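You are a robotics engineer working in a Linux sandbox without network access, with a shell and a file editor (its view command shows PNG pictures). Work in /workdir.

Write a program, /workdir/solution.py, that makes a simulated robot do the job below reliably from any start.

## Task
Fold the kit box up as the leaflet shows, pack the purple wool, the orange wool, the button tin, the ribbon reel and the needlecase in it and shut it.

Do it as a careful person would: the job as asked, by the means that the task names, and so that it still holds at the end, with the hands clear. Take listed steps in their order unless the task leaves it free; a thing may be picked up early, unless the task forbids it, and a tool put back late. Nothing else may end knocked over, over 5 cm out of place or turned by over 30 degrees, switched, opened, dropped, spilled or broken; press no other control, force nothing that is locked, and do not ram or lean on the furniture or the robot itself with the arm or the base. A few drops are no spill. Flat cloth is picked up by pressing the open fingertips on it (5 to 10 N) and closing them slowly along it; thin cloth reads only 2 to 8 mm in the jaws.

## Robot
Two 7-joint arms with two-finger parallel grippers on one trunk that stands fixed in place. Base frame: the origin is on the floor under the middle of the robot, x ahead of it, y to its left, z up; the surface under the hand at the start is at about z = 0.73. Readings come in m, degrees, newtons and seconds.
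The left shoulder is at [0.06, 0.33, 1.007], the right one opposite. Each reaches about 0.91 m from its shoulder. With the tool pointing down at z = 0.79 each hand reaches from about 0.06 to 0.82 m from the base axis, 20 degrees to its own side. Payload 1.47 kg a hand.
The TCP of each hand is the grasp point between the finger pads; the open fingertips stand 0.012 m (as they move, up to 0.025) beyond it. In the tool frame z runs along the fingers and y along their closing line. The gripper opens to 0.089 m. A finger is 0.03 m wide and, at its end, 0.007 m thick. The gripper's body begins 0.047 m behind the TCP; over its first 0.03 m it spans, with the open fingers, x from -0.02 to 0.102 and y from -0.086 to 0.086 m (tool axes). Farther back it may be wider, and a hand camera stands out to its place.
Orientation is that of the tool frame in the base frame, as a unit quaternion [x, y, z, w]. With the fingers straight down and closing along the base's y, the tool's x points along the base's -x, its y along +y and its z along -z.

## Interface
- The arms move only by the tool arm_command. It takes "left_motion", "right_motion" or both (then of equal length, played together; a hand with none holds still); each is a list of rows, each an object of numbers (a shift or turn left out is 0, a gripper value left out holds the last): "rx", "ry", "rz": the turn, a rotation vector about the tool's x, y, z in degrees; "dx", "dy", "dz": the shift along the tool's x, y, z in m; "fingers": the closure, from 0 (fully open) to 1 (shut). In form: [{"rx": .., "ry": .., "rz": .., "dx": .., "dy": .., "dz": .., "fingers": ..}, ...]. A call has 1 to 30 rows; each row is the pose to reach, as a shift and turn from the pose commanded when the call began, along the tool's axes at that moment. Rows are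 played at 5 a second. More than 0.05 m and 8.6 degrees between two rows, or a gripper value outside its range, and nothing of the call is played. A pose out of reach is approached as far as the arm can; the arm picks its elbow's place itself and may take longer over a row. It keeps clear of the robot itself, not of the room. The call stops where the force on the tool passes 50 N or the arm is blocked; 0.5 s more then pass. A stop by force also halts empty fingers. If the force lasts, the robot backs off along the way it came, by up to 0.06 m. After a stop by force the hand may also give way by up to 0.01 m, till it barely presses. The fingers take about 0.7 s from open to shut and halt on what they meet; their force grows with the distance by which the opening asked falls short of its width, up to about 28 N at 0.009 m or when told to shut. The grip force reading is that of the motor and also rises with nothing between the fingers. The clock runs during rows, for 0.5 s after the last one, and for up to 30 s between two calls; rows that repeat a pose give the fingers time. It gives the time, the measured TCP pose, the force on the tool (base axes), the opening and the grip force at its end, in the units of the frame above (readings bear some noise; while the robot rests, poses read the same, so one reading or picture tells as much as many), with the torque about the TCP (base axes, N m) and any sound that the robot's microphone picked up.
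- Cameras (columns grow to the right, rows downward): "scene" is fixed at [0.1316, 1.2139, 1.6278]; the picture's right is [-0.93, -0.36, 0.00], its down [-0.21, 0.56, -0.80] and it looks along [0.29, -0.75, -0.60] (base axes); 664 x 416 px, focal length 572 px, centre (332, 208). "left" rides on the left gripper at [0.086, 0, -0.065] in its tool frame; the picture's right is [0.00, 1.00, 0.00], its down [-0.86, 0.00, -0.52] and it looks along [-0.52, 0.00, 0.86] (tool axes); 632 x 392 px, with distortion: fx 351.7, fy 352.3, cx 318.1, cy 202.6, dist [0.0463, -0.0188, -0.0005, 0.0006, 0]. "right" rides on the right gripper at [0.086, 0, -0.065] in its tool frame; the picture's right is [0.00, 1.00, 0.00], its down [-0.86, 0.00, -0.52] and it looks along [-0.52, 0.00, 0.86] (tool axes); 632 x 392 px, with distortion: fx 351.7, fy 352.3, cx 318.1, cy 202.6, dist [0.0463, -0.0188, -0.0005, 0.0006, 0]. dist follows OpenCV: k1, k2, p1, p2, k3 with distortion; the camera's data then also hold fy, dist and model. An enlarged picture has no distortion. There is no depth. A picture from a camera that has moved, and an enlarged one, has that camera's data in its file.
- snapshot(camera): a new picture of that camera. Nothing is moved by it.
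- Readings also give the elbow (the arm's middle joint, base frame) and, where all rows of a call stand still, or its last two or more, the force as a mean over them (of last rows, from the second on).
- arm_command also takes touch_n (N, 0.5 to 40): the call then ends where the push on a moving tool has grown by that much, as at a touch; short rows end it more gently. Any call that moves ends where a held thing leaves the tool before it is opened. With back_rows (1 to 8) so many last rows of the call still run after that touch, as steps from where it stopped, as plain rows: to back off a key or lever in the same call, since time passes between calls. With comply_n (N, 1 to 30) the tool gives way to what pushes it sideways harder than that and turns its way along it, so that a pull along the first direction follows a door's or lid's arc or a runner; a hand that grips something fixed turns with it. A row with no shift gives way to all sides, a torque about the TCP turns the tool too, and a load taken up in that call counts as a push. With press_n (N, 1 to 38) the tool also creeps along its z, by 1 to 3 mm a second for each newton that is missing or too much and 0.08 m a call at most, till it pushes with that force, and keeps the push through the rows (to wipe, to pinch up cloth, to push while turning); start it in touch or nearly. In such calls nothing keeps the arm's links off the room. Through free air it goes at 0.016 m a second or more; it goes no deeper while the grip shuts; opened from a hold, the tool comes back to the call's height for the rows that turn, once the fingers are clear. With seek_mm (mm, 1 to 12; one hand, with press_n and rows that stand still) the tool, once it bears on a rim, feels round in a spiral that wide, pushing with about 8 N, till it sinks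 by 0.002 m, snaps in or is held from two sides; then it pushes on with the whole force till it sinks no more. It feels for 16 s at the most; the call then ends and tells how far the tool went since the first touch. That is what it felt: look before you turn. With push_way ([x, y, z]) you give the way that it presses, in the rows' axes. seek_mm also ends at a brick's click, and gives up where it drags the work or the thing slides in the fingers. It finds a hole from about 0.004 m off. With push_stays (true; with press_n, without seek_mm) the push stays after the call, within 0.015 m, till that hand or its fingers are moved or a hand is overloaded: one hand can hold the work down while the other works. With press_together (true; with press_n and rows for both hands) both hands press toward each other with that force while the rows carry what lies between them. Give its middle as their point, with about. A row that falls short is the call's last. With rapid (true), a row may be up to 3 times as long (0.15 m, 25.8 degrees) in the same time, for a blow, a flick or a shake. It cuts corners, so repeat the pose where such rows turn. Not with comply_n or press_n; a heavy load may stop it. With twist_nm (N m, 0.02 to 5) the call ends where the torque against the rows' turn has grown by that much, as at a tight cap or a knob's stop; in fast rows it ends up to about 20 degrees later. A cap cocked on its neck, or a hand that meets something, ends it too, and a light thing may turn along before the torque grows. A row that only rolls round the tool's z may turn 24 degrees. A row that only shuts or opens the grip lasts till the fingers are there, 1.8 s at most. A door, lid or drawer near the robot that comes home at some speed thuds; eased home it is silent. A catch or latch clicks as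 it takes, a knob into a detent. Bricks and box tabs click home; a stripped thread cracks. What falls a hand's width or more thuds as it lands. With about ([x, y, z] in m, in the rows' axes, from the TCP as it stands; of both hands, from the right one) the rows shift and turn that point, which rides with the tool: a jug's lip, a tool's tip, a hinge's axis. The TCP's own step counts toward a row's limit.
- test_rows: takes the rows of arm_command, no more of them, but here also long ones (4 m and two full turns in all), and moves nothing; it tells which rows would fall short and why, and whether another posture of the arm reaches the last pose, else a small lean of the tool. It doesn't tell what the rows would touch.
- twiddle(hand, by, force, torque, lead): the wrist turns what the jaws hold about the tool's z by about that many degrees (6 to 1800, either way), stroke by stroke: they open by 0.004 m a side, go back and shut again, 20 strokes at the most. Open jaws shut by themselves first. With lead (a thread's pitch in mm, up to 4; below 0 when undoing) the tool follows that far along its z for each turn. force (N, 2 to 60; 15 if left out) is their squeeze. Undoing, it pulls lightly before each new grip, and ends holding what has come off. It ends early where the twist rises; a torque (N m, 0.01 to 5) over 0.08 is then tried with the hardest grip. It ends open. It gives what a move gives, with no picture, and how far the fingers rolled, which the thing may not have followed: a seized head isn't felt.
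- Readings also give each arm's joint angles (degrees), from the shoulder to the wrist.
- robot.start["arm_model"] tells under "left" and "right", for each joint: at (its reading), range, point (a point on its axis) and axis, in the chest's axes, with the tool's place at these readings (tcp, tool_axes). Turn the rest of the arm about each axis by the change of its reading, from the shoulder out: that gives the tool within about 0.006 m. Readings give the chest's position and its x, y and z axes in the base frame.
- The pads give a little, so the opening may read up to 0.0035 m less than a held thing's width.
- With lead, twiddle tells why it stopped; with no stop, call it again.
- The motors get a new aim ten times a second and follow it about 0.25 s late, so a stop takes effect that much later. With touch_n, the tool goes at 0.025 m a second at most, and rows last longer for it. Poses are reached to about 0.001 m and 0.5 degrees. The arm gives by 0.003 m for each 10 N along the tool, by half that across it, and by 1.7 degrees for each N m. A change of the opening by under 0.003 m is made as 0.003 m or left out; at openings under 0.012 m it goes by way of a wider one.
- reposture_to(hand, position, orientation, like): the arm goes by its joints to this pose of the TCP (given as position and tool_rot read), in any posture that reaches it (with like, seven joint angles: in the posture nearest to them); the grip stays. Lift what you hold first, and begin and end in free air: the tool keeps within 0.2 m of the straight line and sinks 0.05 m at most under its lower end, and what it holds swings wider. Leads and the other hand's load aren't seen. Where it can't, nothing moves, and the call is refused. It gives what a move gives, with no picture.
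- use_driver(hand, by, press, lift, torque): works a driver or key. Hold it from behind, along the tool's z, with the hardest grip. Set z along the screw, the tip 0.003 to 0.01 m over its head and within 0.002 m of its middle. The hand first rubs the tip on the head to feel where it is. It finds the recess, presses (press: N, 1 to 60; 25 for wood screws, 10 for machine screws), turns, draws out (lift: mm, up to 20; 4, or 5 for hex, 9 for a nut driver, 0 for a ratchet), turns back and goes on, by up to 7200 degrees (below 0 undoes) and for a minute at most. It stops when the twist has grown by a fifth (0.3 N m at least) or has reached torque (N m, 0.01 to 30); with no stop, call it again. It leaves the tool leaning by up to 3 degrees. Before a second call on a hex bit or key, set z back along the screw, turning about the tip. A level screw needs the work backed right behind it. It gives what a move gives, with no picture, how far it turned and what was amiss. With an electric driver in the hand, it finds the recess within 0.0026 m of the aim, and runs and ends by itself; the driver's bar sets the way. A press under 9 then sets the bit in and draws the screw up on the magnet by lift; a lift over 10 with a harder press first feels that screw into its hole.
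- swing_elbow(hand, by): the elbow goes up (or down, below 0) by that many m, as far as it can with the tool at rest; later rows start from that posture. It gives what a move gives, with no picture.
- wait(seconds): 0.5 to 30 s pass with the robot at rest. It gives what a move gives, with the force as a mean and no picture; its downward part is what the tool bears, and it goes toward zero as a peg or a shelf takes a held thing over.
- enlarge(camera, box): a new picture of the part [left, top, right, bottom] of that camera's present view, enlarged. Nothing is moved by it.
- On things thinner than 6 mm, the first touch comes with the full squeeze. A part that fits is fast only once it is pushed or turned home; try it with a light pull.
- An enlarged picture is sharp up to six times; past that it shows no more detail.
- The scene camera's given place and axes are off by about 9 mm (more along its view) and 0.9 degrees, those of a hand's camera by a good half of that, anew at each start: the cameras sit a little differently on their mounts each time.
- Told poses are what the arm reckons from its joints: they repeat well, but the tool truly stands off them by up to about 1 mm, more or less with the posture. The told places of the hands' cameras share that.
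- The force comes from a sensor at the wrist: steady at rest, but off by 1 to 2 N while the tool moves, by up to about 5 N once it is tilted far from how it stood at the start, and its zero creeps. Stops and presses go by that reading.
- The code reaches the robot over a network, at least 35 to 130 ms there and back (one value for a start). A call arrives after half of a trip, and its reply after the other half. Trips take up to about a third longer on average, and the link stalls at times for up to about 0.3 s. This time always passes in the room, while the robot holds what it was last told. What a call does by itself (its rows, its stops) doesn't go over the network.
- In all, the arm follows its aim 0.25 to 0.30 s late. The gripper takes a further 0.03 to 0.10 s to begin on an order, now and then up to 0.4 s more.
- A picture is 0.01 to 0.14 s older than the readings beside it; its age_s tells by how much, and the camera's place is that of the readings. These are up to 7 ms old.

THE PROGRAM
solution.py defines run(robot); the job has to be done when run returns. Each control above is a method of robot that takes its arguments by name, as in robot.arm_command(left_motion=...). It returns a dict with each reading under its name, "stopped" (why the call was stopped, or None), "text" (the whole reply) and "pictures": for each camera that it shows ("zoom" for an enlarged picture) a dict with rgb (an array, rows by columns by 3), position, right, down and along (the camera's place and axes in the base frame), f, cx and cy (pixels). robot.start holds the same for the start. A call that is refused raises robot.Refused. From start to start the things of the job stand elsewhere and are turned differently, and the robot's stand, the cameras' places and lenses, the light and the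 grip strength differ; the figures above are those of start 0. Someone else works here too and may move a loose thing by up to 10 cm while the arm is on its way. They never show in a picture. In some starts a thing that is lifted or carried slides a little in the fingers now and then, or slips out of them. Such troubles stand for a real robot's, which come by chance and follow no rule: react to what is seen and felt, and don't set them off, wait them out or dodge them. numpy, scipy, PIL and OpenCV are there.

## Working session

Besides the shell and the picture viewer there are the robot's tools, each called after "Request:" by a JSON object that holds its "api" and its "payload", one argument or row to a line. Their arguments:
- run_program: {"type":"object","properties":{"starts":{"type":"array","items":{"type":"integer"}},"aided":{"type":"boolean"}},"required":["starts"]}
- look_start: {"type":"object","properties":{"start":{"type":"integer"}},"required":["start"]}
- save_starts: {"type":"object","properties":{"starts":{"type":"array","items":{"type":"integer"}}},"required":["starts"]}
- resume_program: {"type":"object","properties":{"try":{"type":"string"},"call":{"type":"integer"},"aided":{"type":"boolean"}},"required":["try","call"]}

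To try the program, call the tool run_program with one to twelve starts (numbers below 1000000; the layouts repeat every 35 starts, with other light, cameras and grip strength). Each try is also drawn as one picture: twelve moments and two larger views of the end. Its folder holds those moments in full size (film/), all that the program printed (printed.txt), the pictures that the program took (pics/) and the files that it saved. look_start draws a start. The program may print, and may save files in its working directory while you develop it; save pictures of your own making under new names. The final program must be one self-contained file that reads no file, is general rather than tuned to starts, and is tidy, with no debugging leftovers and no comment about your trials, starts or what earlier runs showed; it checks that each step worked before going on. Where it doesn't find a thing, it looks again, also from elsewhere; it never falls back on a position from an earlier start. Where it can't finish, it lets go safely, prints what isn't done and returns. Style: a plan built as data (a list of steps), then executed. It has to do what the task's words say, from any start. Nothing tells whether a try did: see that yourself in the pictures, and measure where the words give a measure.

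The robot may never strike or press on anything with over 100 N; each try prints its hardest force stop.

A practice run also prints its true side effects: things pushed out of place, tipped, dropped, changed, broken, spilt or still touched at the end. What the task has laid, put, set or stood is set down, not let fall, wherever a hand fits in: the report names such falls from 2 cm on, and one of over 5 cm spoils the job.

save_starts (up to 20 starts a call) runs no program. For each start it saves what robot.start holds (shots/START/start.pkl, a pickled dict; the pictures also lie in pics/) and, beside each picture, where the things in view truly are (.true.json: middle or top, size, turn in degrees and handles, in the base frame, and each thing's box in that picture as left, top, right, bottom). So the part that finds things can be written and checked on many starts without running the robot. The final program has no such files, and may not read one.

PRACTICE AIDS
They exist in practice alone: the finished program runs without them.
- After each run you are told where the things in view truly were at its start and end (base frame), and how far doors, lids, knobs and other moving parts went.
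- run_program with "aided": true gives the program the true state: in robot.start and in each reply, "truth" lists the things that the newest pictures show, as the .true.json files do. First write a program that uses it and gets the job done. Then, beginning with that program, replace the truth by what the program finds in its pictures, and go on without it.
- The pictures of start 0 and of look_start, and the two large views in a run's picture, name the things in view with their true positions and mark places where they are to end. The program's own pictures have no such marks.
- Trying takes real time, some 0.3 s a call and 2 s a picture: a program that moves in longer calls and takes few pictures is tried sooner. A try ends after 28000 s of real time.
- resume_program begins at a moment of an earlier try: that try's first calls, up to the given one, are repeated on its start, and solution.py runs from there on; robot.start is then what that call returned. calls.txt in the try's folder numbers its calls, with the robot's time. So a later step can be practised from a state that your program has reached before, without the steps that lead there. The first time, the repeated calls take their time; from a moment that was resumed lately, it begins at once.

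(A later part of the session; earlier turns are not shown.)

Request:
{"api": "run_program", "payload": {
  "starts": [49017,49613,50210,50807,51404,52000,52596,53193,53790,54387,54984,55560]
}}

```text
start 49017: the program ran to its end; ended at 931 s after 513 calls; force stops 0; side effects: none; picture: runs/154_start49017/film.png
truly, at the start (base frame, m): kit box middle [0.545, 0.271, 0.731], turned 17.0 degrees; purple wool middle [0.483, -0.046, 0.739], turned 23.0 degrees; kit box inside top [0.545, 0.273, 0.733], turned 17.0 degrees; orange wool middle [0.708, 0.02, 0.739], turned -132.0 degrees; button tin middle [0.61, -0.047, 0.739], turned 79.0 degrees; ribbon reel middle [0.489, 0.045, 0.738], turned 106.0 degrees; needlecase middle [0.806, -0.049, 0.738], turned -110.0 degrees; kit box left side middle [0.429, 0.236, 0.731], turned to 0.0 degrees (shut 90.0, open 0.0); kit box left back ear middle [0.4, 0.332, 0.731], turned to 0.0 degrees (shut 90.0, open 0.0); kit box left front ear middle [0.46, 0.138, 0.731], turned to -0.0 degrees (shut 90.0, open 0.0); kit box inner wall middle [0.591, 0.122, 0.731], turned to -0.0 degrees (shut 90.0, open 0.0); kit box back wall middle [0.516, 0.368, 0.731], turned to -0.0 degrees (shut 90.0, open 0.0); kit box left lid wing middle [0.381, 0.431, 0.731], turned to 0.0 degrees (shut 90.0, open 0.0); kit box wall top middle [0.583, 0.148, 0.731], turned to -0.0 degrees (shut 90.0, open 0.0); kit box front wall middle [0.575, 0.174, 0.731], turned to -0.0 degrees (shut 90.0, open 0.0); kit box lid middle [0.488, 0.46, 0.731], turned to 0.0 degrees (shut 90.0, open 0.0)
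truly, at the end (base frame, m): kit box middle [0.482, 0.171, 0.731], turned -2.0 degrees; kit box inside top [0.482, 0.172, 0.733], turned -2.0 degrees; orange wool middle [0.489, 0.138, 0.742], turned 89.0 degrees; button tin middle [0.505, 0.207, 0.742], turned -41.0 degrees; kit box left back ear middle [0.416, 0.246, 0.756], turned to 89.4 degrees (shut 90.0, open 0.0); kit box back wall middle [0.485, 0.248, 0.756], turned to 87.4 degrees (shut 90.0, open 0.0); kit box left lid wing middle [0.391, 0.177, 0.761], turned to 91.8 degrees (shut 90.0, open 0.0); kit box lid middle [0.483, 0.178, 0.78], turned to 92.8 degrees (shut 90.0, open 0.0); kit box left side middle [0.386, 0.173, 0.756], turned to 89.9 degrees (shut 90.0, open 0.0); kit box right back ear middle [0.554, 0.242, 0.756], turned to 89.4 degrees (shut 90.0, open 0.0); kit box wall top middle [0.48, 0.097, 0.78], turned to 91.6 degrees (shut 90.0, open 0.0); kit box left front ear middle [0.413, 0.099, 0.756], turned to 89.6 degrees (shut 90.0, open 0.0); kit box front wall middle [0.48, 0.094, 0.756], turned to 89.4 degrees (shut 90.0, open 0.0); kit box inner wall middle [0.48, 0.101, 0.756], turned to 87.5 degrees (shut 90.0, open 0.0); kit box lid flap middle [0.48, 0.105, 0.76], turned to 86.8 degrees (shut 90.0, open 0.0); kit box right lid wing middle [0.575, 0.172, 0.761], turned to 89.8 degrees (shut 90.0, open 0.0)
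truly, parts that move: kit box left side turns from 90 (shut) to 0 (open) degrees: 0 at the start, 0 to 161.6 on the way, 89.9 at the end; kit box left back ear turns from 90 (shut) to 0 (open) degrees: 0 at the start, -78.9 to 153.7 on the way, 89.4 at the end; kit box left front ear turns from 90 (shut) to 0 (open) degrees: -0 at the start, -78.9 to 155.6 on the way, 89.6 at the end; kit box inner wall turns from 90 (shut) to 0 (open) degrees: -0 at the start, -0 to 109.1 on the way, 87.5 at the end; kit box back wall turns from 90 (shut) to 0 (open) degrees: -0 at the start, -0 to 90.5 on the way, 87.4 at the end; kit box left lid wing turns from 90 (shut) to 0 (open) degrees: 0 at the start, 0 to 172 on the way, 91.8 at the end; kit box wall top turns from 90 (shut) to 0 (open) degrees: -0 at the start, -0 to 98.3 on the way, 91.6 at the end; kit box front wall turns from 90 (shut) to 0 (open) degrees: -0 at the start, -0 to 90.6 on the way, 89.4 at the end
make room for folding: the purple wool is not in the grip
pack the orange wool: the orange wool is not in the grip
The box is folded, packed and shut.

start 49613: the program ran to its end; ended at 895 s after 493 calls; force stops 0; side effects: none; picture: runs/154_start49613/film.png
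truly, at the start (base frame, m): kit box middle [0.557, 0.284, 0.731], turned 57.0 degrees; purple wool middle [0.479, 0.051, 0.739], turned -44.0 degrees; kit box inside top [0.556, 0.285, 0.733], turned 57.0 degrees; orange wool middle [0.566, 0.005, 0.739], turned 13.0 degrees; button tin middle [0.661, -0.07, 0.739], turned 158.0 degrees; ribbon reel middle [0.751, -0.004, 0.738], turned 85.0 degrees; needlecase middle [0.605, -0.153, 0.738], turned -25.0 degrees; kit box left back ear middle [0.407, 0.237, 0.731], turned to 0.0 degrees (shut 90.0, open 0.0); kit box left side middle [0.491, 0.182, 0.731], turned to 0.0 degrees (shut 90.0, open 0.0); kit box back wall middle [0.473, 0.339, 0.731], turned to -0.0 degrees (shut 90.0, open 0.0); kit box left lid wing middle [0.329, 0.3, 0.731], turned to 0.0 degrees (shut 90.0, open 0.0); kit box lid middle [0.392, 0.392, 0.731], turned to 0.0 degrees (shut 90.0, open 0.0); kit box left front ear middle [0.577, 0.126, 0.731], turned to -0.0 degrees (shut 90.0, open 0.0); kit box front wall middle [0.642, 0.228, 0.731], turned to -0.0 degrees (shut 90.0, open 0.0); kit box wall top middle [0.666, 0.213, 0.731], turned to -0.0 degrees (shut 90.0, open 0.0); kit box right back ear middle [0.539, 0.44, 0.731], turned to 0.0 degrees (shut 90.0, open 0.0)
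truly, at the end (base frame, m): kit box middle [0.474, 0.163, 0.731], turned -3.0 degrees; kit box inside top [0.474, 0.164, 0.733], turned -3.0 degrees; orange wool middle [0.482, 0.133, 0.742], turned -92.0 degrees; button tin middle [0.499, 0.203, 0.742], turned 43.0 degrees; ribbon reel middle [0.434, 0.202, 0.741], turned -32.0 degrees; kit box left back ear middle [0.408, 0.239, 0.756], turned to 89.4 degrees (shut 90.0, open 0.0); kit box back wall middle [0.478, 0.24, 0.756], turned to 87.4 degrees (shut 90.0, open 0.0); kit box left lid wing middle [0.383, 0.171, 0.762], turned to 90.1 degrees (shut 90.0, open 0.0); kit box lid middle [0.475, 0.17, 0.781], turned to 92.4 degrees (shut 90.0, open 0.0); kit box right back ear middle [0.547, 0.233, 0.756], turned to 89.4 degrees (shut 90.0, open 0.0); kit box left side middle [0.378, 0.167, 0.756], turned to 89.3 degrees (shut 90.0, open 0.0); kit box wall top middle [0.471, 0.089, 0.781], turned to 88.0 degrees (shut 90.0, open 0.0); kit box front wall middle [0.471, 0.086, 0.756], turned to 89.4 degrees (shut 90.0, open 0.0); kit box left front ear middle [0.403, 0.092, 0.756], turned to 89.6 degrees (shut 90.0, open 0.0); kit box inner wall middle [0.471, 0.093, 0.757], turned to 91.1 degrees (shut 90.0, open 0.0); kit box lid flap middle [0.471, 0.097, 0.761], turned to 87.2 degrees (shut 90.0, open 0.0)
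truly, parts that move: kit box left back ear turns from 90 (shut) to 0 (open) degrees: 0 at the start, -78.8 to 147.8 on the way, 89.4 at the end; kit box left side turns from 90 (shut) to 0 (open) degrees: 0 at the start, 0 to 161.7 on the way, 89.3 at the end; kit box back wall turns from 90 (shut) to 0 (open) degrees: -0 at the start, -0.1 to 90.5 on the way, 87.4 at the end; kit box left lid wing turns from 90 (shut) to 0 (open) degrees: 0 at the start, 0 to 172 on the way, 90.1 at the end; kit box lid turns from 90 (shut) to 0 (open) degrees: 0 at the start, -1.8 to 92.4 on the way, 92.4 at the end; kit box left front ear turns from 90 (shut) to 0 (open) degrees: -0 at the start, -78.9 to 151.1 on the way, 89.6 at the end; kit box front wall turns from 90 (shut) to 0 (open) degrees: -0 at the start, -0 to 90.6 on the way, 89.4 at the end; kit box wall top turns from 90 (shut) to 0 (open) degrees: -0 at the start, -0 to 98.8 on the way, 88 at the end
make room for folding: the orange wool is not in the grip
pack the purple wool: the purple wool is not in the grip
The box is folded, packed and shut.

start 50210: the program ran to its end; ended at 888 s after 479 calls; force stops 0; side effects: none; picture: runs/154_start50210/film.png
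truly, at the start (base frame, m): kit box middle [0.628, 0.161, 0.731], turned 56.0 degrees; purple wool middle [0.451, -0.138, 0.739], turned -108.0 degrees; kit box inside top [0.626, 0.162, 0.733], turned 56.0 degrees; orange wool middle [0.589, -0.12, 0.739], turned 56.0 degrees; button tin middle [0.703, -0.13, 0.739], turned -83.0 degrees; ribbon reel middle [0.821, -0.106, 0.738], turned 2.0 degrees; needlecase middle [0.722, -0.263, 0.738], turned -174.0 degrees; kit box left back ear middle [0.477, 0.117, 0.731], turned to 0.0 degrees (shut 90.0, open 0.0); kit box left lid wing middle [0.4, 0.181, 0.731], turned to 0.0 degrees (shut 90.0, open 0.0); kit box left side middle [0.56, 0.06, 0.731], turned to 0.0 degrees (shut 90.0, open 0.0); kit box back wall middle [0.544, 0.217, 0.731], turned to -0.0 degrees (shut 90.0, open 0.0); kit box lid middle [0.464, 0.271, 0.731], turned to 0.0 degrees (shut 90.0, open 0.0); kit box lid flap middle [0.388, 0.322, 0.731], turned to 0.0 degrees (shut 90.0, open 0.0); kit box left front ear middle [0.645, 0.003, 0.731], turned to -0.0 degrees (shut 90.0, open 0.0); kit box right lid wing middle [0.523, 0.364, 0.731], turned to 0.0 degrees (shut 90.0, open 0.0); kit box right back ear middle [0.611, 0.317, 0.731], turned to 0.0 degrees (shut 90.0, open 0.0)
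truly, at the end (base frame, m): kit box middle [0.466, 0.156, 0.731], turned -3.0 degrees; kit box inside top [0.466, 0.157, 0.733], turned -3.0 degrees; orange wool middle [0.472, 0.125, 0.742], turned -93.0 degrees; ribbon reel middle [0.423, 0.196, 0.741], turned 152.0 degrees; kit box left back ear middle [0.401, 0.233, 0.756], turned to 89.4 degrees (shut 90.0, open 0.0); kit box back wall middle [0.47, 0.233, 0.756], turned to 87.5 degrees (shut 90.0, open 0.0); kit box lid middle [0.466, 0.163, 0.779], turned to 93.6 degrees (shut 90.0, open 0.0); kit box right back ear middle [0.538, 0.226, 0.756], turned to 89.4 degrees (shut 90.0, open 0.0); kit box left lid wing middle [0.374, 0.165, 0.76], turned to 89.6 degrees (shut 90.0, open 0.0); kit box left side middle [0.369, 0.161, 0.756], turned to 89.9 degrees (shut 90.0, open 0.0); kit box wall top middle [0.462, 0.082, 0.781], turned to 88.6 degrees (shut 90.0, open 0.0); kit box front wall middle [0.462, 0.079, 0.756], turned to 89.4 degrees (shut 90.0, open 0.0); kit box left front ear middle [0.395, 0.086, 0.756], turned to 89.6 degrees (shut 90.0, open 0.0); kit box inner wall middle [0.462, 0.086, 0.757], turned to 90.6 degrees (shut 90.0, open 0.0); kit box lid flap middle [0.462, 0.091, 0.758], turned to 86.1 degrees (shut 90.0, open 0.0); kit box right front ear middle [0.529, 0.079, 0.756], turned to 89.6 degrees (shut 90.0, open 0.0)
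truly, parts that move: kit box left back ear turns from 90 (shut) to 0 (open) degrees: 0 at the start, -78.9 to 151.2 on the way, 89.4 at the end; kit box left lid wing turns from 90 (shut) to 0 (open) degrees: 0 at the start, 0 to 172 on the way, 89.6 at the end; kit box left side turns from 90 (shut) to 0 (open) degrees: 0 at the start, 0 to 161.7 on the way, 89.9 at the end; kit box back wall turns from 90 (shut) to 0 (open) degrees: -0 at the start, -0 to 90.5 on the way, 87.5 at the end; kit box lid turns from 90 (shut) to 0 (open) degrees: 0 at the start, -2.8 to 93.6 on the way, 93.6 at the end; kit box lid flap turns from 90 (shut) to 0 (open) degrees: 0 at the start, -1.1 to 114.6 on the way, 86.1 at the end; kit box left front ear turns from 90 (shut) to 0 (open) degrees: -0 at the start, -78.9 to 150.3 on the way, 89.6 at the end; kit box right lid wing turns from 90 (shut) to 0 (open) degrees: 0 at the start, 0 to 172 on the way, 89.2 at the end
pack the button tin: the button tin is not in the grip
pack the ribbon reel: the ribbon reel is not in the grip
The box is folded, packed and shut.

start 50807: the program ran to its end; ended at 845 s after 453 calls; force stops 0; side effects: none; picture: runs/154_start50807/film.png
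truly, at the start (base frame, m): kit box middle [0.61, 0.131, 0.731], turned -2.0 degrees; purple wool middle [0.822, -0.216, 0.739], turned 102.0 degrees; kit box inside top [0.61, 0.133, 0.733], turned -2.0 degrees; orange wool middle [0.523, -0.156, 0.739], turned -173.0 degrees; button tin middle [0.607, -0.154, 0.739], turned -57.0 degrees; ribbon reel middle [0.639, -0.255, 0.738], turned 100.0 degrees; needlecase middle [0.425, -0.055, 0.738], turned -155.0 degrees; kit box left side middle [0.489, 0.136, 0.731], turned to 0.0 degrees (shut 90.0, open 0.0); kit box left front ear middle [0.485, 0.033, 0.731], turned to -0.0 degrees (shut 90.0, open 0.0); kit box left back ear middle [0.493, 0.236, 0.731], turned to 0.0 degrees (shut 90.0, open 0.0); kit box front wall middle [0.606, 0.03, 0.731], turned to -0.0 degrees (shut 90.0, open 0.0); kit box wall top middle [0.605, 0.002, 0.731], turned to -0.0 degrees (shut 90.0, open 0.0); kit box inner wall middle [0.604, -0.026, 0.731], turned to -0.0 degrees (shut 90.0, open 0.0); kit box back wall middle [0.614, 0.232, 0.731], turned to -0.0 degrees (shut 90.0, open 0.0); kit box left lid wing middle [0.508, 0.335, 0.731], turned to 0.0 degrees (shut 90.0, open 0.0); kit box lid middle [0.618, 0.328, 0.731], turned to 0.0 degrees (shut 90.0, open 0.0)
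truly, at the end (base frame, m): kit box middle [0.478, 0.16, 0.731], turned -4.0 degrees; kit box inside top [0.478, 0.162, 0.733], turned -4.0 degrees; kit box left back ear middle [0.415, 0.238, 0.756], turned to 89.4 degrees (shut 90.0, open 0.0); kit box back wall middle [0.484, 0.237, 0.756], turned to 87.4 degrees (shut 90.0, open 0.0); kit box left lid wing middle [0.387, 0.171, 0.762], turned to 89.5 degrees (shut 90.0, open 0.0); kit box lid middle [0.479, 0.167, 0.781], turned to 92.2 degrees (shut 90.0, open 0.0); kit box left side middle [0.382, 0.167, 0.756], turned to 89.9 degrees (shut 90.0, open 0.0); kit box right back ear middle [0.552, 0.228, 0.756], turned to 89.4 degrees (shut 90.0, open 0.0); kit box wall top middle [0.473, 0.086, 0.781], turned to 88.4 degrees (shut 90.0, open 0.0); kit box front wall middle [0.473, 0.083, 0.756], turned to 89.4 degrees (shut 90.0, open 0.0); kit box left front ear middle [0.406, 0.092, 0.756], turned to 89.6 degrees (shut 90.0, open 0.0); kit box inner wall middle [0.473, 0.09, 0.757], turned to 90.8 degrees (shut 90.0, open 0.0); kit box lid flap middle [0.473, 0.095, 0.761], turned to 87.3 degrees (shut 90.0, open 0.0); kit box right front ear middle [0.54, 0.082, 0.756], turned to 89.6 degrees (shut 90.0, open 0.0); heddle block middle [0.5, 0.69, 0.75], turned -90.0 degrees; kit box right lid wing middle [0.57, 0.157, 0.762], turned to 89.4 degrees (shut 90.0, open 0.0)
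truly, parts that move: kit box left side turns from 90 (shut) to 0 (open) degrees: 0 at the start, 0 to 161.6 on the way, 89.9 at the end; kit box left front ear turns from 90 (shut) to 0 (open) degrees: -0 at the start, -78.9 to 152.2 on the way, 89.6 at the end; kit box left back ear turns from 90 (shut) to 0 (open) degrees: 0 at the start, -78.9 to 152.2 on the way, 89.4 at the end; kit box front wall turns from 90 (shut) to 0 (open) degrees: -0 at the start, -0 to 90.6 on the way, 89.4 at the end; kit box wall top turns from 90 (shut) to 0 (open) degrees: -0 at the start, -0 to 97.4 on the way, 88.4 at the end; kit box inner wall turns from 90 (shut) to 0 (open) degrees: -0 at the start, -0 to 108.9 on the way, 90.8 at the end; kit box back wall turns from 90 (shut) to 0 (open) degrees: -0 at the start, -0.1 to 90.5 on the way, 87.4 at the end; kit box left lid wing turns from 90 (shut) to 0 (open) degrees: 0 at the start, 0 to 172 on the way, 89.5 at the end
The box is folded, packed and shut.

start 51404: the program ran to its end; ended at 838 s after 435 calls; force stops 0; side effects: none; picture: runs/154_start51404/film.png
truly, at the start (base frame, m): kit box middle [0.486, 0.215, 0.731], turned -10.0 degrees; purple wool middle [0.708, -0.07, 0.739], turned 131.0 degrees; kit box inside top [0.486, 0.217, 0.733], turned -10.0 degrees; orange wool middle [0.745, 0.066, 0.739], turned 68.0 degrees; button tin middle [0.602, 0.029, 0.739], turned 19.0 degrees; ribbon reel middle [0.553, -0.136, 0.738], turned 150.0 degrees; needlecase middle [0.463, -0.098, 0.738], turned -178.0 degrees; kit box back wall middle [0.503, 0.315, 0.731], turned to -0.0 degrees (shut 90.0, open 0.0); kit box right back ear middle [0.622, 0.293, 0.731], turned to 0.0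 degrees (shut 90.0, open 0.0); kit box lid middle [0.52, 0.409, 0.731], turned to 0.0 degrees (shut 90.0, open 0.0); kit box right side middle [0.605, 0.194, 0.731], turned to 0.0 degrees (shut 90.0, open 0.0); kit box right lid wing middle [0.63, 0.393, 0.731], turned to 0.0 degrees (shut 90.0, open 0.0); kit box left back ear middle [0.384, 0.336, 0.731], turned to 0.0 degrees (shut 90.0, open 0.0); kit box left lid wing middle [0.412, 0.432, 0.731], turned to 0.0 degrees (shut 90.0, open 0.0); kit box left side middle [0.366, 0.236, 0.731], turned to 0.0 degrees (shut 90.0, open 0.0); kit box lid flap middle [0.536, 0.5, 0.731], turned to 0.0 degrees (shut 90.0, open 0.0)
truly, at the end (base frame, m): kit box middle [0.474, 0.166, 0.731], turned -6.0 degrees; kit box inside top [0.474, 0.167, 0.733], turned -6.0 degrees; orange wool middle [0.48, 0.136, 0.742], turned -96.0 degrees; needlecase middle [0.527, 0.14, 0.741], turned 84.0 degrees; kit box left back ear middle [0.413, 0.246, 0.756], turned to 89.4 degrees (shut 90.0, open 0.0); kit box back wall middle [0.482, 0.243, 0.756], turned to 87.4 degrees (shut 90.0, open 0.0); kit box left lid wing middle [0.383, 0.179, 0.762], turned to 89.3 degrees (shut 90.0, open 0.0); kit box lid middle [0.475, 0.173, 0.78], turned to 92.8 degrees (shut 90.0, open 0.0); kit box left side middle [0.378, 0.176, 0.756], turned to 89.9 degrees (shut 90.0, open 0.0); kit box right back ear middle [0.55, 0.232, 0.756], turned to 89.4 degrees (shut 90.0, open 0.0); kit box wall top middle [0.467, 0.093, 0.781], turned to 88.1 degrees (shut 90.0, open 0.0); kit box front wall middle [0.466, 0.089, 0.756], turned to 89.4 degrees (shut 90.0, open 0.0); kit box inner wall middle [0.467, 0.096, 0.757], turned to 91.1 degrees (shut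 90.0, open 0.0); kit box left front ear middle [0.4, 0.1, 0.756], turned to 89.6 degrees (shut 90.0, open 0.0); kit box lid flap middle [0.468, 0.101, 0.76], turned to 86.9 degrees (shut 90.0, open 0.0); kit box right front ear middle [0.534, 0.086, 0.756], turned to 89.6 degrees (shut 90.0, open 0.0)
truly, parts that move: kit box back wall turns from 90 (shut) to 0 (open) degrees: -0 at the start, -0 to 90.5 on the way, 87.4 at the end; kit box right back ear turns from 90 (shut) to 0 (open) degrees: 0 at the start, -78.9 to 151 on the way, 89.4 at the end; kit box lid turns from 90 (shut) to 0 (open) degrees: 0 at the start, -2.8 to 92.8 on the way, 92.8 at the end; kit box right side turns from 90 (shut) to 0 (open) degrees: 0 at the start, 0 to 161.4 on the way, 89.9 at the end; kit box right lid wing turns from 90 (shut) to 0 (open) degrees: 0 at the start, 0 to 172 on the way, 89.1 at the end; kit box left back ear turns from 90 (shut) to 0 (open) degrees: 0 at the start, -78.9 to 150.3 on the way, 89.4 at the end; kit box left lid wing turns from 90 (shut) to 0 (open) degrees: 0 at the start, 0 to 172 on the way, 89.3 at the end; kit box left side turns from 90 (shut) to 0 (open) degrees: 0 at the start, 0 to 161.6 on the way, 89.9 at the end
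The box is folded, packed and shut.

start 52000: the program ran to its end; ended at 903 s after 484 calls; force stops 0; side effects: none; picture: runs/154_start52000/film.png
truly, at the start (base frame, m): kit box middle [0.501, 0.248, 0.731], turned 19.0 degrees; purple wool middle [0.448, -0.018, 0.739], turned -84.0 degrees; kit box inside top [0.501, 0.25, 0.733], turned 19.0 degrees; orange wool middle [0.709, 0.03, 0.739], turned 39.0 degrees; button tin middle [0.542, -0.048, 0.739], turned 90.0 degrees; ribbon reel middle [0.627, -0.068, 0.738], turned -152.0 degrees; needlecase middle [0.806, -0.042, 0.738], turned 134.0 degrees; kit box left side middle [0.387, 0.208, 0.731], turned to 0.0 degrees (shut 90.0, open 0.0); kit box front wall middle [0.535, 0.152, 0.731], turned to -0.0 degrees (shut 90.0, open 0.0); kit box left front ear middle [0.421, 0.111, 0.731], turned to -0.0 degrees (shut 90.0, open 0.0); kit box wall top middle [0.544, 0.126, 0.731], turned to -0.0 degrees (shut 90.0, open 0.0); kit box back wall middle [0.468, 0.344, 0.731], turned to -0.0 degrees (shut 90.0, open 0.0); kit box left back ear middle [0.354, 0.303, 0.731], turned to 0.0 degrees (shut 90.0, open 0.0); kit box inner wall middle [0.553, 0.1, 0.731], turned to -0.0 degrees (shut 90.0, open 0.0); kit box right side middle [0.616, 0.288, 0.731], turned to 0.0 degrees (shut 90.0, open 0.0); kit box right front ear middle [0.649, 0.191, 0.731], turned to -0.0 degrees (shut 90.0, open 0.0)
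truly, at the end (base frame, m): kit box middle [0.472, 0.166, 0.731], turned -3.0 degrees; kit box inside top [0.473, 0.168, 0.733], turned -3.0 degrees; orange wool middle [0.481, 0.14, 0.742], turned -93.0 degrees; button tin middle [0.501, 0.206, 0.742], turned -32.0 degrees; ribbon reel middle [0.434, 0.207, 0.741], turned 91.0 degrees; needlecase middle [0.53, 0.145, 0.741], turned 87.0 degrees; kit box left back ear middle [0.407, 0.243, 0.756], turned to 89.4 degrees (shut 90.0, open 0.0); kit box back wall middle [0.476, 0.243, 0.756], turned to 87.4 degrees (shut 90.0, open 0.0); kit box left lid wing middle [0.381, 0.175, 0.761], turned to 89.9 degrees (shut 90.0, open 0.0); kit box lid middle [0.473, 0.173, 0.78], turned to 93.1 degrees (shut 90.0, open 0.0); kit box right back ear middle [0.545, 0.236, 0.756], turned to 89.4 degrees (shut 90.0, open 0.0); kit box left side middle [0.376, 0.171, 0.756], turned to 89.7 degrees (shut 90.0, open 0.0); kit box wall top middle [0.469, 0.092, 0.781], turned to 88.5 degrees (shut 90.0, open 0.0); kit box front wall middle [0.469, 0.089, 0.756], turned to 89.4 degrees (shut 90.0, open 0.0); kit box left front ear middle [0.402, 0.096, 0.756], turned to 89.6 degrees (shut 90.0, open 0.0); kit box inner wall middle [0.469, 0.096, 0.757], turned to 90.6 degrees (shut 90.0, open 0.0)
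truly, parts that move: kit box left side turns from 90 (shut) to 0 (open) degrees: 0 at the start, 0 to 161.7 on the way, 89.7 at the end; kit box front wall turns from 90 (shut) to 0 (open) degrees: -0 at the start, -0 to 90.6 on the way, 89.4 at the end; kit box left front ear turns from 90 (shut) to 0 (open) degrees: -0 at the start, -78.9 to 150.3 on the way, 89.6 at the end; kit box wall top turns from 90 (shut) to 0 (open) degrees: -0 at the start, -0 to 97.6 on the way, 88.5 at the end; kit box back wall turns from 90 (shut) to 0 (open) degrees: -0 at the start, -0 to 90.5 on the way, 87.4 at the end; kit box left back ear turns from 90 (shut) to 0 (open) degrees: 0 at the start, -78.8 to 149.3 on the way, 89.4 at the end; kit box inner wall turns from 90 (shut) to 0 (open) degrees: -0 at the start, -0 to 108.8 on the way, 90.6 at the end; kit box right side turns from 90 (shut) to 0 (open) degrees: 0 at the start, 0 to 161.4 on the way, 89.9 at the end
The box is folded, packed and shut.

start 52596: the program ran to its end; ended at 975 s after 545 calls; force stops 0; side effects: none; picture: runs/154_start52596/film.png
truly, at the start (base frame, m): kit box middle [0.583, 0.168, 0.731], turned 15.0 degrees; purple wool middle [0.57, -0.182, 0.739], turned -170.0 degrees; kit box inside top [0.583, 0.17, 0.733], turned 15.0 degrees; orange wool middle [0.484, -0.071, 0.739], turned -67.0 degrees; button tin middle [0.798, -0.015, 0.739], turned 92.0 degrees; ribbon reel middle [0.706, -0.042, 0.738], turned 151.0 degrees; needlecase middle [0.801, -0.105, 0.738], turned -151.0 degrees; kit box left side middle [0.466, 0.136, 0.731], turned to 0.0 degrees (shut 90.0, open 0.0); kit box left back ear middle [0.44, 0.233, 0.731], turned to 0.0 degrees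 (shut 90.0, open 0.0); kit box left front ear middle [0.493, 0.037, 0.731], turned to -0.0 degrees (shut 90.0, open 0.0); kit box back wall middle [0.556, 0.266, 0.731], turned to -0.0 degrees (shut 90.0, open 0.0); kit box left lid wing middle [0.423, 0.332, 0.731], turned to 0.0 degrees (shut 90.0, open 0.0); kit box front wall middle [0.61, 0.071, 0.731], turned to -0.0 degrees (shut 90.0, open 0.0); kit box lid middle [0.531, 0.359, 0.731], turned to 0.0 degrees (shut 90.0, open 0.0); kit box wall top middle [0.617, 0.044, 0.731], turned to -0.0 degrees (shut 90.0, open 0.0); kit box inner wall middle [0.624, 0.017, 0.731], turned to -0.0 degrees (shut 90.0, open 0.0)
truly, at the end (base frame, m): kit box middle [0.479, 0.166, 0.731], turned -4.0 degrees; kit box inside top [0.479, 0.168, 0.733], turned -4.0 degrees; orange wool middle [0.485, 0.137, 0.742], turned -94.0 degrees; button tin middle [0.506, 0.205, 0.742], turned -41.0 degrees; ribbon reel middle [0.441, 0.209, 0.741], turned 33.0 degrees; kit box left back ear middle [0.416, 0.245, 0.756], turned to 89.4 degrees (shut 90.0, open 0.0); kit box back wall middle [0.485, 0.244, 0.756], turned to 87.5 degrees (shut 90.0, open 0.0); kit box left lid wing middle [0.387, 0.177, 0.761], turned to 89.2 degrees (shut 90.0, open 0.0); kit box lid middle [0.48, 0.174, 0.779], turned to 93.3 degrees (shut 90.0, open 0.0); kit box left side middle [0.383, 0.173, 0.756], turned to 89.9 degrees (shut 90.0, open 0.0); kit box right back ear middle [0.553, 0.235, 0.756], turned to 89.4 degrees (shut 90.0, open 0.0); kit box wall top middle [0.474, 0.093, 0.781], turned to 88.9 degrees (shut 90.0, open 0.0); kit box front wall middle [0.474, 0.09, 0.756], turned to 89.4 degrees (shut 90.0, open 0.0); kit box left front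 ear middle [0.407, 0.098, 0.756], turned to 89.6 degrees (shut 90.0, open 0.0); kit box inner wall middle [0.474, 0.097, 0.757], turned to 90.3 degrees (shut 90.0, open 0.0); kit box lid flap middle [0.474, 0.101, 0.758], turned to 86.4 degrees (shut 90.0, open 0.0)
truly, parts that move: kit box left side turns from 90 (shut) to 0 (open) degrees: 0 at the start, -0.1 to 161.7 on the way, 89.9 at the end; kit box left back ear turns from 90 (shut) to 0 (open) degrees: 0 at the start, -78.9 to 150.3 on the way, 89.4 at the end; kit box left front ear turns from 90 (shut) to 0 (open) degrees: -0 at the start, -78.9 to 151.7 on the way, 89.6 at the end; kit box back wall turns from 90 (shut) to 0 (open) degrees: -0 at the start, -0.1 to 90.5 on the way, 87.5 at the end; kit box left lid wing turns from 90 (shut) to 0 (open) degrees: 0 at the start, 0 to 172 on the way, 89.2 at the end; kit box front wall turns from 90 (shut) to 0 (open) degrees: -0 at the start, -0 to 90.6 on the way, 89.4 at the end; kit box lid turns from 90 (shut) to 0 (open) degrees: 0 at the start, -2.5 to 93.3 on the way, 93.3 at the end; kit box wall top turns from 90 (shut) to 0 (open) degrees: -0 at the start, -0 to 98.4 on the way, 88.9 at the end
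make room for folding: the orange wool is not in the grip
pack the purple wool: the purple wool is not in the grip
pack the button tin: the button tin is not in the grip
pack the needlecase: the needlecase is not in the grip
The box is folded, packed and shut.

start 53193: the program ran to its end; ended at 855 s after 452 calls; force stops 0; side effects: none; picture: runs/154_start53193/film.png
truly, at the start (base frame, m): kit box middle [0.594, 0.217, 0.731], turned 13.0 degrees; purple wool middle [0.625, -0.236, 0.739], turned -47.0 degrees; kit box inside top [0.593, 0.218, 0.733], turned 13.0 degrees; orange wool middle [0.497, -0.06, 0.739], turned 86.0 degrees; button tin middle [0.52, -0.182, 0.739], turned 99.0 degrees; ribbon reel middle [0.725, -0.184, 0.738], turned -45.0 degrees; needlecase middle [0.809, -0.18, 0.738], turned 82.0 degrees; kit box left side middle [0.476, 0.189, 0.731], turned to 0.0 degrees (shut 90.0, open 0.0); kit box left back ear middle [0.453, 0.288, 0.731], turned to 0.0 degrees (shut 90.0, open 0.0); kit box left front ear middle [0.499, 0.09, 0.731], turned to -0.0 degrees (shut 90.0, open 0.0); kit box left lid wing middle [0.441, 0.387, 0.731], turned to 0.0 degrees (shut 90.0, open 0.0); kit box back wall middle [0.571, 0.315, 0.731], turned to -0.0 degrees (shut 90.0, open 0.0); kit box front wall middle [0.616, 0.118, 0.731], turned to -0.0 degrees (shut 90.0, open 0.0); kit box wall top middle [0.623, 0.091, 0.731], turned to -0.0 degrees (shut 90.0, open 0.0); kit box lid middle [0.55, 0.409, 0.731], turned to 0.0 degrees (shut 90.0, open 0.0); kit box inner wall middle [0.629, 0.064, 0.731], turned to -0.0 degrees (shut 90.0, open 0.0)
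truly, at the end (base frame, m): kit box middle [0.475, 0.166, 0.731], turned -4.0 degrees; kit box inside top [0.475, 0.168, 0.733], turned -4.0 degrees; kit box left back ear middle [0.411, 0.244, 0.756], turned to 89.4 degrees (shut 90.0, open 0.0); kit box back wall middle [0.48, 0.244, 0.756], turned to 87.5 degrees (shut 90.0, open 0.0); kit box left lid wing middle [0.384, 0.177, 0.76], turned to 89.6 degrees (shut 90.0, open 0.0); kit box lid middle [0.476, 0.173, 0.779], turned to 93.8 degrees (shut 90.0, open 0.0); kit box left side middle [0.379, 0.173, 0.756], turned to 89.9 degrees (shut 90.0, open 0.0); kit box right back ear middle [0.549, 0.235, 0.756], turned to 89.4 degrees (shut 90.0, open 0.0); kit box wall top middle [0.47, 0.093, 0.781], turned to 89.9 degrees (shut 90.0, open 0.0); kit box front wall middle [0.47, 0.09, 0.756], turned to 89.4 degrees (shut 90.0, open 0.0); kit box left front ear middle [0.403, 0.097, 0.756], turned to 89.6 degrees (shut 90.0, open 0.0); kit box inner wall middle [0.471, 0.097, 0.756], turned to 89.3 degrees (shut 90.0, open 0.0); kit box lid flap middle [0.471, 0.101, 0.757], turned to 85.9 degrees (shut 90.0, open 0.0); kit box right front ear middle [0.538, 0.089, 0.756], turned to 89.6 degrees (shut 90.0, open 0.0); kit box right lid wing middle [0.568, 0.165, 0.76], turned to 89.4 degrees (shut 90.0, open 0.0); kit box right side middle [0.572, 0.16, 0.756], turned to 89.9 degrees (shut 90.0, open 0.0)
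truly, parts that move: kit box left side turns from 90 (shut) to 0 (open) degrees: 0 at the start, 0 to 161.6 on the way, 89.9 at the end; kit box left back ear turns from 90 (shut) to 0 (open) degrees: 0 at the start, -78.9 to 153 on the way, 89.4 at the end; kit box left front ear turns from 90 (shut) to 0 (open) degrees: -0 at the start, -78.8 to 154.8 on the way, 89.6 at the end; kit box left lid wing turns from 90 (shut) to 0 (open) degrees: 0 at the start, 0 to 172 on the way, 89.6 at the end; kit box back wall turns from 90 (shut) to 0 (open) degrees: -0 at the start, -0.1 to 90.5 on the way, 87.5 at the end; kit box front wall turns from 90 (shut) to 0 (open) degrees: -0 at the start, -0 to 90.6 on the way, 89.4 at the end; kit box wall top turns from 90 (shut) to 0 (open) degrees: -0 at the start, -0 to 98 on the way, 89.9 at the end; kit box lid turns from 90 (shut) to 0 (open) degrees: 0 at the start, -2.8 to 93.8 on the way, 93.8 at the end
pack the needlecase: the needlecase is not in the grip
The box is folded, packed and shut.

start 53790: the program ran to its end; ended at 960 s after 503 calls; force stops 0; side effects: none; picture: runs/154_start53790/film.png
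truly, at the start (base frame, m): kit box middle [0.628, 0.341, 0.731], turned 18.0 degrees; purple wool middle [0.495, 0.123, 0.739], turned 26.0 degrees; kit box inside top [0.628, 0.343, 0.733], turned 18.0 degrees; orange wool middle [0.67, 0.029, 0.739], turned 109.0 degrees; button tin middle [0.538, -0.004, 0.739], turned 9.0 degrees; ribbon reel middle [0.785, 0.03, 0.738], turned -176.0 degrees; needlecase middle [0.702, -0.064, 0.738], turned 65.0 degrees; kit box left side middle [0.513, 0.304, 0.731], turned to 0.0 degrees (shut 90.0, open 0.0); kit box left back ear middle [0.482, 0.4, 0.731], turned to 0.0 degrees (shut 90.0, open 0.0); kit box left front ear middle [0.544, 0.207, 0.731], turned to -0.0 degrees (shut 90.0, open 0.0); kit box back wall middle [0.597, 0.438, 0.731], turned to -0.0 degrees (shut 90.0, open 0.0); kit box left lid wing middle [0.461, 0.498, 0.731], turned to 0.0 degrees (shut 90.0, open 0.0); kit box front wall middle [0.659, 0.245, 0.731], turned to -0.0 degrees (shut 90.0, open 0.0); kit box wall top middle [0.668, 0.218, 0.731], turned to -0.0 degrees (shut 90.0, open 0.0); kit box lid middle [0.568, 0.529, 0.731], turned to 0.0 degrees (shut 90.0, open 0.0); kit box inner wall middle [0.676, 0.192, 0.731], turned to -0.0 degrees (shut 90.0, open 0.0)
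truly, at the end (base frame, m): kit box middle [0.477, 0.161, 0.731], turned -4.0 degrees; kit box inside top [0.477, 0.163, 0.733], turned -4.0 degrees; button tin middle [0.504, 0.199, 0.742], turned -120.0 degrees; ribbon reel middle [0.438, 0.202, 0.741], turned 63.0 degrees; needlecase middle [0.531, 0.139, 0.741], turned -95.0 degrees; kit box left back ear middle [0.414, 0.24, 0.756], turned to 89.4 degrees (shut 90.0, open 0.0); kit box back wall middle [0.483, 0.239, 0.756], turned to 87.5 degrees (shut 90.0, open 0.0); kit box left lid wing middle [0.386, 0.173, 0.76], turned to 90.1 degrees (shut 90.0, open 0.0); kit box lid middle [0.477, 0.168, 0.779], turned to 93.5 degrees (shut 90.0, open 0.0); kit box left side middle [0.381, 0.169, 0.756], turned to 89.9 degrees (shut 90.0, open 0.0); kit box right back ear middle [0.551, 0.229, 0.756], turned to 89.4 degrees (shut 90.0, open 0.0); kit box wall top middle [0.471, 0.088, 0.781], turned to 88.2 degrees (shut 90.0, open 0.0); kit box front wall middle [0.471, 0.085, 0.756], turned to 89.4 degrees (shut 90.0, open 0.0); kit box left front ear middle [0.404, 0.093, 0.756], turned to 89.6 degrees (shut 90.0, open 0.0); kit box inner wall middle [0.472, 0.092, 0.757], turned to 91.0 degrees (shut 90.0, open 0.0); kit box lid flap middle [0.472, 0.096, 0.758], turned to 86.2 degrees (shut 90.0, open 0.0)
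truly, parts that move: kit box left side turns from 90 (shut) to 0 (open) degrees: 0 at the start, -0.1 to 161.7 on the way, 89.9 at the end; kit box left back ear turns from 90 (shut) to 0 (open) degrees: 0 at the start, -78.8 to 150.2 on the way, 89.4 at the end; kit box left front ear turns from 90 (shut) to 0 (open) degrees: -0 at the start, -78.9 to 151.6 on the way, 89.6 at the end; kit box back wall turns from 90 (shut) to 0 (open) degrees: -0 at the start, -0 to 90.5 on the way, 87.5 at the end; kit box left lid wing turns from 90 (shut) to 0 (open) degrees: 0 at the start, 0 to 172 on the way, 90.1 at the end; kit box front wall turns from 90 (shut) to 0 (open) degrees: -0 at the start, -0 to 90.6 on the way, 89.4 at the end; kit box wall top turns from 90 (shut) to 0 (open) degrees: -0 at the start, -0 to 98.5 on the way, 88.2 at the end; kit box lid turns from 90 (shut) to 0 (open) degrees: 0 at the start, -2.1 to 93.5 on the way, 93.5 at the end
fold the left wing: the crease stands at -6 degrees
The box is folded, packed and shut.

start 54387: the program ran to its end; ended at 823 s after 458 calls; force stops 0; side effects: none; picture: runs/154_start54387/film.png
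truly, at the start (base frame, m): kit box middle [0.505, 0.195, 0.731], turned 65.0 degrees; purple wool middle [0.507, -0.112, 0.739], turned 56.0 degrees; kit box inside top [0.504, 0.196, 0.733], turned 65.0 degrees; orange wool middle [0.688, -0.152, 0.739], turned -70.0 degrees; button tin middle [0.804, -0.117, 0.739], turned 71.0 degrees; ribbon reel middle [0.737, 0.036, 0.738], turned 70.0 degrees; needlecase middle [0.49, -0.205, 0.738], turned -34.0 degrees; kit box back wall middle [0.413, 0.237, 0.731], turned to -0.0 degrees (shut 90.0, open 0.0); kit box left back ear middle [0.363, 0.127, 0.731], turned to 0.0 degrees (shut 90.0, open 0.0); kit box left side middle [0.454, 0.085, 0.731], turned to 0.0 degrees (shut 90.0, open 0.0); kit box left front ear middle [0.548, 0.042, 0.731], turned to -0.0 degrees (shut 90.0, open 0.0); kit box lid middle [0.326, 0.277, 0.731], turned to -0.0 degrees (shut 90.0, open 0.0); kit box left lid wing middle [0.277, 0.178, 0.731], turned to 0.0 degrees (shut 90.0, open 0.0); kit box front wall middle [0.597, 0.153, 0.731], turned to -0.0 degrees (shut 90.0, open 0.0); kit box right back ear middle [0.464, 0.347, 0.731], turned to 0.0 degrees (shut 90.0, open 0.0); kit box right side middle [0.556, 0.305, 0.731], turned to 0.0 degrees (shut 90.0, open 0.0)
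truly, at the end (base frame, m): kit box middle [0.465, 0.162, 0.731], turned -1.0 degrees; purple wool middle [0.414, 0.137, 0.742], turned -92.0 degrees; kit box inside top [0.465, 0.164, 0.733], turned -1.0 degrees; orange wool middle [0.47, 0.133, 0.742], turned -91.0 degrees; ribbon reel middle [0.422, 0.203, 0.741], turned -70.0 degrees; kit box left back ear middle [0.398, 0.238, 0.756], turned to 89.4 degrees (shut 90.0, open 0.0); kit box back wall middle [0.467, 0.24, 0.756], turned to 87.4 degrees (shut 90.0, open 0.0); kit box lid middle [0.465, 0.17, 0.78], turned to 92.6 degrees (shut 90.0, open 0.0); kit box right back ear middle [0.536, 0.234, 0.756], turned to 89.4 degrees (shut 90.0, open 0.0); kit box left lid wing middle [0.373, 0.169, 0.762], turned to 89.3 degrees (shut 90.0, open 0.0); kit box left side middle [0.368, 0.165, 0.756], turned to 89.9 degrees (shut 90.0, open 0.0); kit box wall top middle [0.463, 0.089, 0.781], turned to 89.6 degrees (shut 90.0, open 0.0); kit box front wall middle [0.463, 0.086, 0.756], turned to 89.4 degrees (shut 90.0, open 0.0); kit box left front ear middle [0.396, 0.091, 0.756], turned to 89.6 degrees (shut 90.0, open 0.0); kit box inner wall middle [0.463, 0.093, 0.756], turned to 89.5 degrees (shut 90.0, open 0.0); kit box lid flap middle [0.463, 0.097, 0.76], turned to 87.0 degrees (shut 90.0, open 0.0)
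truly, parts that move: kit box back wall turns from 90 (shut) to 0 (open) degrees: -0 at the start, -0 to 90.5 on the way, 87.4 at the end; kit box left back ear turns from 90 (shut) to 0 (open) degrees: 0 at the start, -78.8 to 151.3 on the way, 89.4 at the end; kit box left side turns from 90 (shut) to 0 (open) degrees: 0 at the start, 0 to 161.6 on the way, 89.9 at the end; kit box left front ear turns from 90 (shut) to 0 (open) degrees: -0 at the start, -78.9 to 153.7 on the way, 89.6 at the end; kit box lid turns from 90 (shut) to 0 (open) degrees: -0 at the start, -2.9 to 92.6 on the way, 92.6 at the end; kit box left lid wing turns from 90 (shut) to 0 (open) degrees: 0 at the start, 0 to 172 on the way, 89.3 at the end; kit box front wall turns from 90 (shut) to 0 (open) degrees: -0 at the start, -0 to 90.6 on the way, 89.4 at the end; kit box right back ear turns from 90 (shut) to 0 (open) degrees: 0 at the start, -78.9 to 151 on the way, 89.4 at the end
pack the ribbon reel: the ribbon reel is not in the grip
The box is folded, packed and shut.

start 54984: the program ran to its end; ended at 838 s after 436 calls; force stops 0; side effects: none; picture: runs/154_start54984/film.png
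truly, at the start (base frame, m): kit box middle [0.585, 0.143, 0.731], turned 19.0 degrees; purple wool middle [0.649, -0.204, 0.739], turned 59.0 degrees; kit box inside top [0.584, 0.145, 0.733], turned 19.0 degrees; orange wool middle [0.498, -0.12, 0.739], turned -36.0 degrees; button tin middle [0.751, -0.153, 0.739], turned -39.0 degrees; ribbon reel middle [0.593, -0.116, 0.738], turned 74.0 degrees; needlecase middle [0.815, -0.002, 0.738], turned -62.0 degrees; kit box left side middle [0.47, 0.104, 0.731], turned to 0.0 degrees (shut 90.0, open 0.0); kit box left back ear middle [0.438, 0.199, 0.731], turned to 0.0 degrees (shut 90.0, open 0.0); kit box left front ear middle [0.503, 0.007, 0.731], turned to -0.0 degrees (shut 90.0, open 0.0); kit box back wall middle [0.552, 0.239, 0.731], turned to -0.0 degrees (shut 90.0, open 0.0); kit box left lid wing middle [0.415, 0.297, 0.731], turned to 0.0 degrees (shut 90.0, open 0.0); kit box front wall middle [0.617, 0.047, 0.731], turned to -0.0 degrees (shut 90.0, open 0.0); kit box wall top middle [0.626, 0.021, 0.731], turned to -0.0 degrees (shut 90.0, open 0.0); kit box lid middle [0.521, 0.33, 0.731], turned to 0.0 degrees (shut 90.0, open 0.0); kit box inner wall middle [0.635, -0.005, 0.731], turned to -0.0 degrees (shut 90.0, open 0.0)
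truly, at the end (base frame, m): kit box middle [0.484, 0.165, 0.731], turned -3.0 degrees; kit box inside top [0.484, 0.166, 0.733], turned -3.0 degrees; ribbon reel middle [0.444, 0.205, 0.741], turned -42.0 degrees; needlecase middle [0.539, 0.142, 0.741], turned -93.0 degrees; kit box left back ear middle [0.419, 0.242, 0.756], turned to 89.4 degrees (shut 90.0, open 0.0); kit box back wall middle [0.488, 0.242, 0.756], turned to 87.4 degrees (shut 90.0, open 0.0); kit box left lid wing middle [0.392, 0.173, 0.762], turned to 89.7 degrees (shut 90.0, open 0.0); kit box lid middle [0.485, 0.172, 0.781], turned to 92.4 degrees (shut 90.0, open 0.0); kit box left side middle [0.388, 0.17, 0.756], turned to 89.9 degrees (shut 90.0, open 0.0); kit box right back ear middle [0.557, 0.235, 0.756], turned to 89.4 degrees (shut 90.0, open 0.0); kit box wall top middle [0.48, 0.091, 0.781], turned to 89.4 degrees (shut 90.0, open 0.0); kit box front wall middle [0.48, 0.088, 0.756], turned to 89.4 degrees (shut 90.0, open 0.0); kit box left front ear middle [0.413, 0.095, 0.756], turned to 89.6 degrees (shut 90.0, open 0.0); kit box inner wall middle [0.481, 0.095, 0.756], turned to 89.8 degrees (shut 90.0, open 0.0); kit box lid flap middle [0.481, 0.1, 0.761], turned to 87.2 degrees (shut 90.0, open 0.0); kit box right front ear middle [0.548, 0.088, 0.756], turned to 89.6 degrees (shut 90.0, open 0.0)
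truly, parts that move: kit box left side turns from 90 (shut) to 0 (open) degrees: 0 at the start, 0 to 161.6 on the way, 89.9 at the end; kit box left back ear turns from 90 (shut) to 0 (open) degrees: 0 at the start, -78.9 to 151.8 on the way, 89.4 at the end; kit box left front ear turns from 90 (shut) to 0 (open) degrees: -0 at the start, -78.8 to 153.8 on the way, 89.6 at the end; kit box back wall turns from 90 (shut) to 0 (open) degrees: -0 at the start, -0 to 90.5 on the way, 87.4 at the end; kit box left lid wing turns from 90 (shut) to 0 (open) degrees: 0 at the start, 0 to 172 on the way, 89.7 at the end; kit box front wall turns from 90 (shut) to 0 (open) degrees: -0 at the start, -0 to 90.6 on the way, 89.4 at the end; kit box wall top turns from 90 (shut) to 0 (open) degrees: -0 at the start, -0.1 to 98.2 on the way, 89.4 at the end; kit box lid turns from 90 (shut) to 0 (open) degrees: 0 at the start, -3.3 to 92.4 on the way, 92.4 at the end
The box is folded, packed and shut.

start 55560: the program ran to its end; ended at 848 s after 455 calls; force stops 0; side effects: none; picture: runs/154_start55560/film.png
truly, at the start (base frame, m): kit box middle [0.485, 0.183, 0.731], turned -42.0 degrees; purple wool middle [0.599, -0.045, 0.739], turned 83.0 degrees; kit box inside top [0.486, 0.184, 0.733], turned -42.0 degrees; orange wool middle [0.69, -0.113, 0.739], turned -137.0 degrees; button tin middle [0.539, -0.178, 0.739], turned 55.0 degrees; ribbon reel middle [0.796, -0.06, 0.738], turned -48.0 degrees; needlecase middle [0.433, -0.138, 0.738], turned 44.0 degrees; kit box front wall middle [0.416, 0.108, 0.731], turned to -0.0 degrees (shut 90.0, open 0.0); kit box wall top middle [0.397, 0.088, 0.731], turned to -0.0 degrees (shut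 90.0, open 0.0); kit box inner wall middle [0.379, 0.067, 0.731], turned to -0.0 degrees (shut 90.0, open 0.0); kit box left front ear middle [0.326, 0.189, 0.731], turned to -0.0 degrees (shut 90.0, open 0.0); kit box left side middle [0.395, 0.265, 0.731], turned to 0.0 degrees (shut 90.0, open 0.0); kit box right front ear middle [0.505, 0.026, 0.731], turned to -0.0 degrees (shut 90.0, open 0.0); kit box right side middle [0.574, 0.101, 0.731], turned to 0.0 degrees (shut 90.0, open 0.0); kit box back wall middle [0.553, 0.257, 0.731], turned to -0.0 degrees (shut 90.0, open 0.0); kit box left back ear middle [0.464, 0.339, 0.731], turned to 0.0 degrees (shut 90.0, open 0.0)
truly, at the end (base frame, m): kit box middle [0.474, 0.164, 0.731], turned -7.0 degrees; kit box inside top [0.475, 0.166, 0.733], turned -7.0 degrees; ribbon reel middle [0.439, 0.209, 0.741], turned -166.0 degrees; kit box left back ear middle [0.415, 0.246, 0.756], turned to 89.4 degrees (shut 90.0, open 0.0); kit box back wall middle [0.484, 0.241, 0.756], turned to 87.4 degrees (shut 90.0, open 0.0); kit box left lid wing middle [0.383, 0.18, 0.761], turned to 89.2 degrees (shut 90.0, open 0.0); kit box left side middle [0.379, 0.176, 0.756], turned to 89.9 degrees (shut 90.0, open 0.0); kit box lid middle [0.475, 0.171, 0.78], turned to 92.8 degrees (shut 90.0, open 0.0); kit box right back ear middle [0.552, 0.229, 0.756], turned to 89.4 degrees (shut 90.0, open 0.0); kit box wall top middle [0.465, 0.091, 0.781], turned to 88.9 degrees (shut 90.0, open 0.0); kit box front wall middle [0.465, 0.088, 0.756], turned to 89.4 degrees (shut 90.0, open 0.0); kit box inner wall middle [0.466, 0.095, 0.757], turned to 90.3 degrees (shut 90.0, open 0.0); kit box lid flap middle [0.466, 0.1, 0.76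], turned to 86.8 degrees (shut 90.0, open 0.0); kit box left front ear middle [0.398, 0.1, 0.756], turned to 89.6 degrees (shut 90.0, open 0.0); kit box right front ear middle [0.532, 0.083, 0.756], turned to 89.6 degrees (shut 90.0, open 0.0); kit box right lid wing middle [0.566, 0.157, 0.761], turned to 89.1 degrees (shut 90.0, open 0.0)
truly, parts that move: kit box front wall turns from 90 (shut) to 0 (open) degrees: -0 at the start, -0 to 90.6 on the way, 89.4 at the end; kit box wall top turns from 90 (shut) to 0 (open) degrees: -0 at the start, -0 to 98.8 on the way, 88.9 at the end; kit box inner wall turns from 90 (shut) to 0 (open) degrees: -0 at the start, -0 to 108.5 on the way, 90.3 at the end; kit box left front ear turns from 90 (shut) to 0 (open) degrees: -0 at the start, -78.9 to 152.1 on the way, 89.6 at the end; kit box left side turns from 90 (shut) to 0 (open) degrees: 0 at the start, 0 to 161.6 on the way, 89.9 at the end; kit box right front ear turns from 90 (shut) to 0 (open) degrees: -0 at the start, -78.9 to 154.2 on the way, 89.6 at the end; kit box right side turns from 90 (shut) to 0 (open) degrees: 0 at the start, 0 to 161.5 on the way, 89.9 at the end; kit box back wall turns from 90 (shut) to 0 (open) degrees: -0 at the start, -0 to 90.5 on the way, 87.4 at the end
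pack the button tin: the button tin is not in the grip
The box is folded, packed and shut.
```

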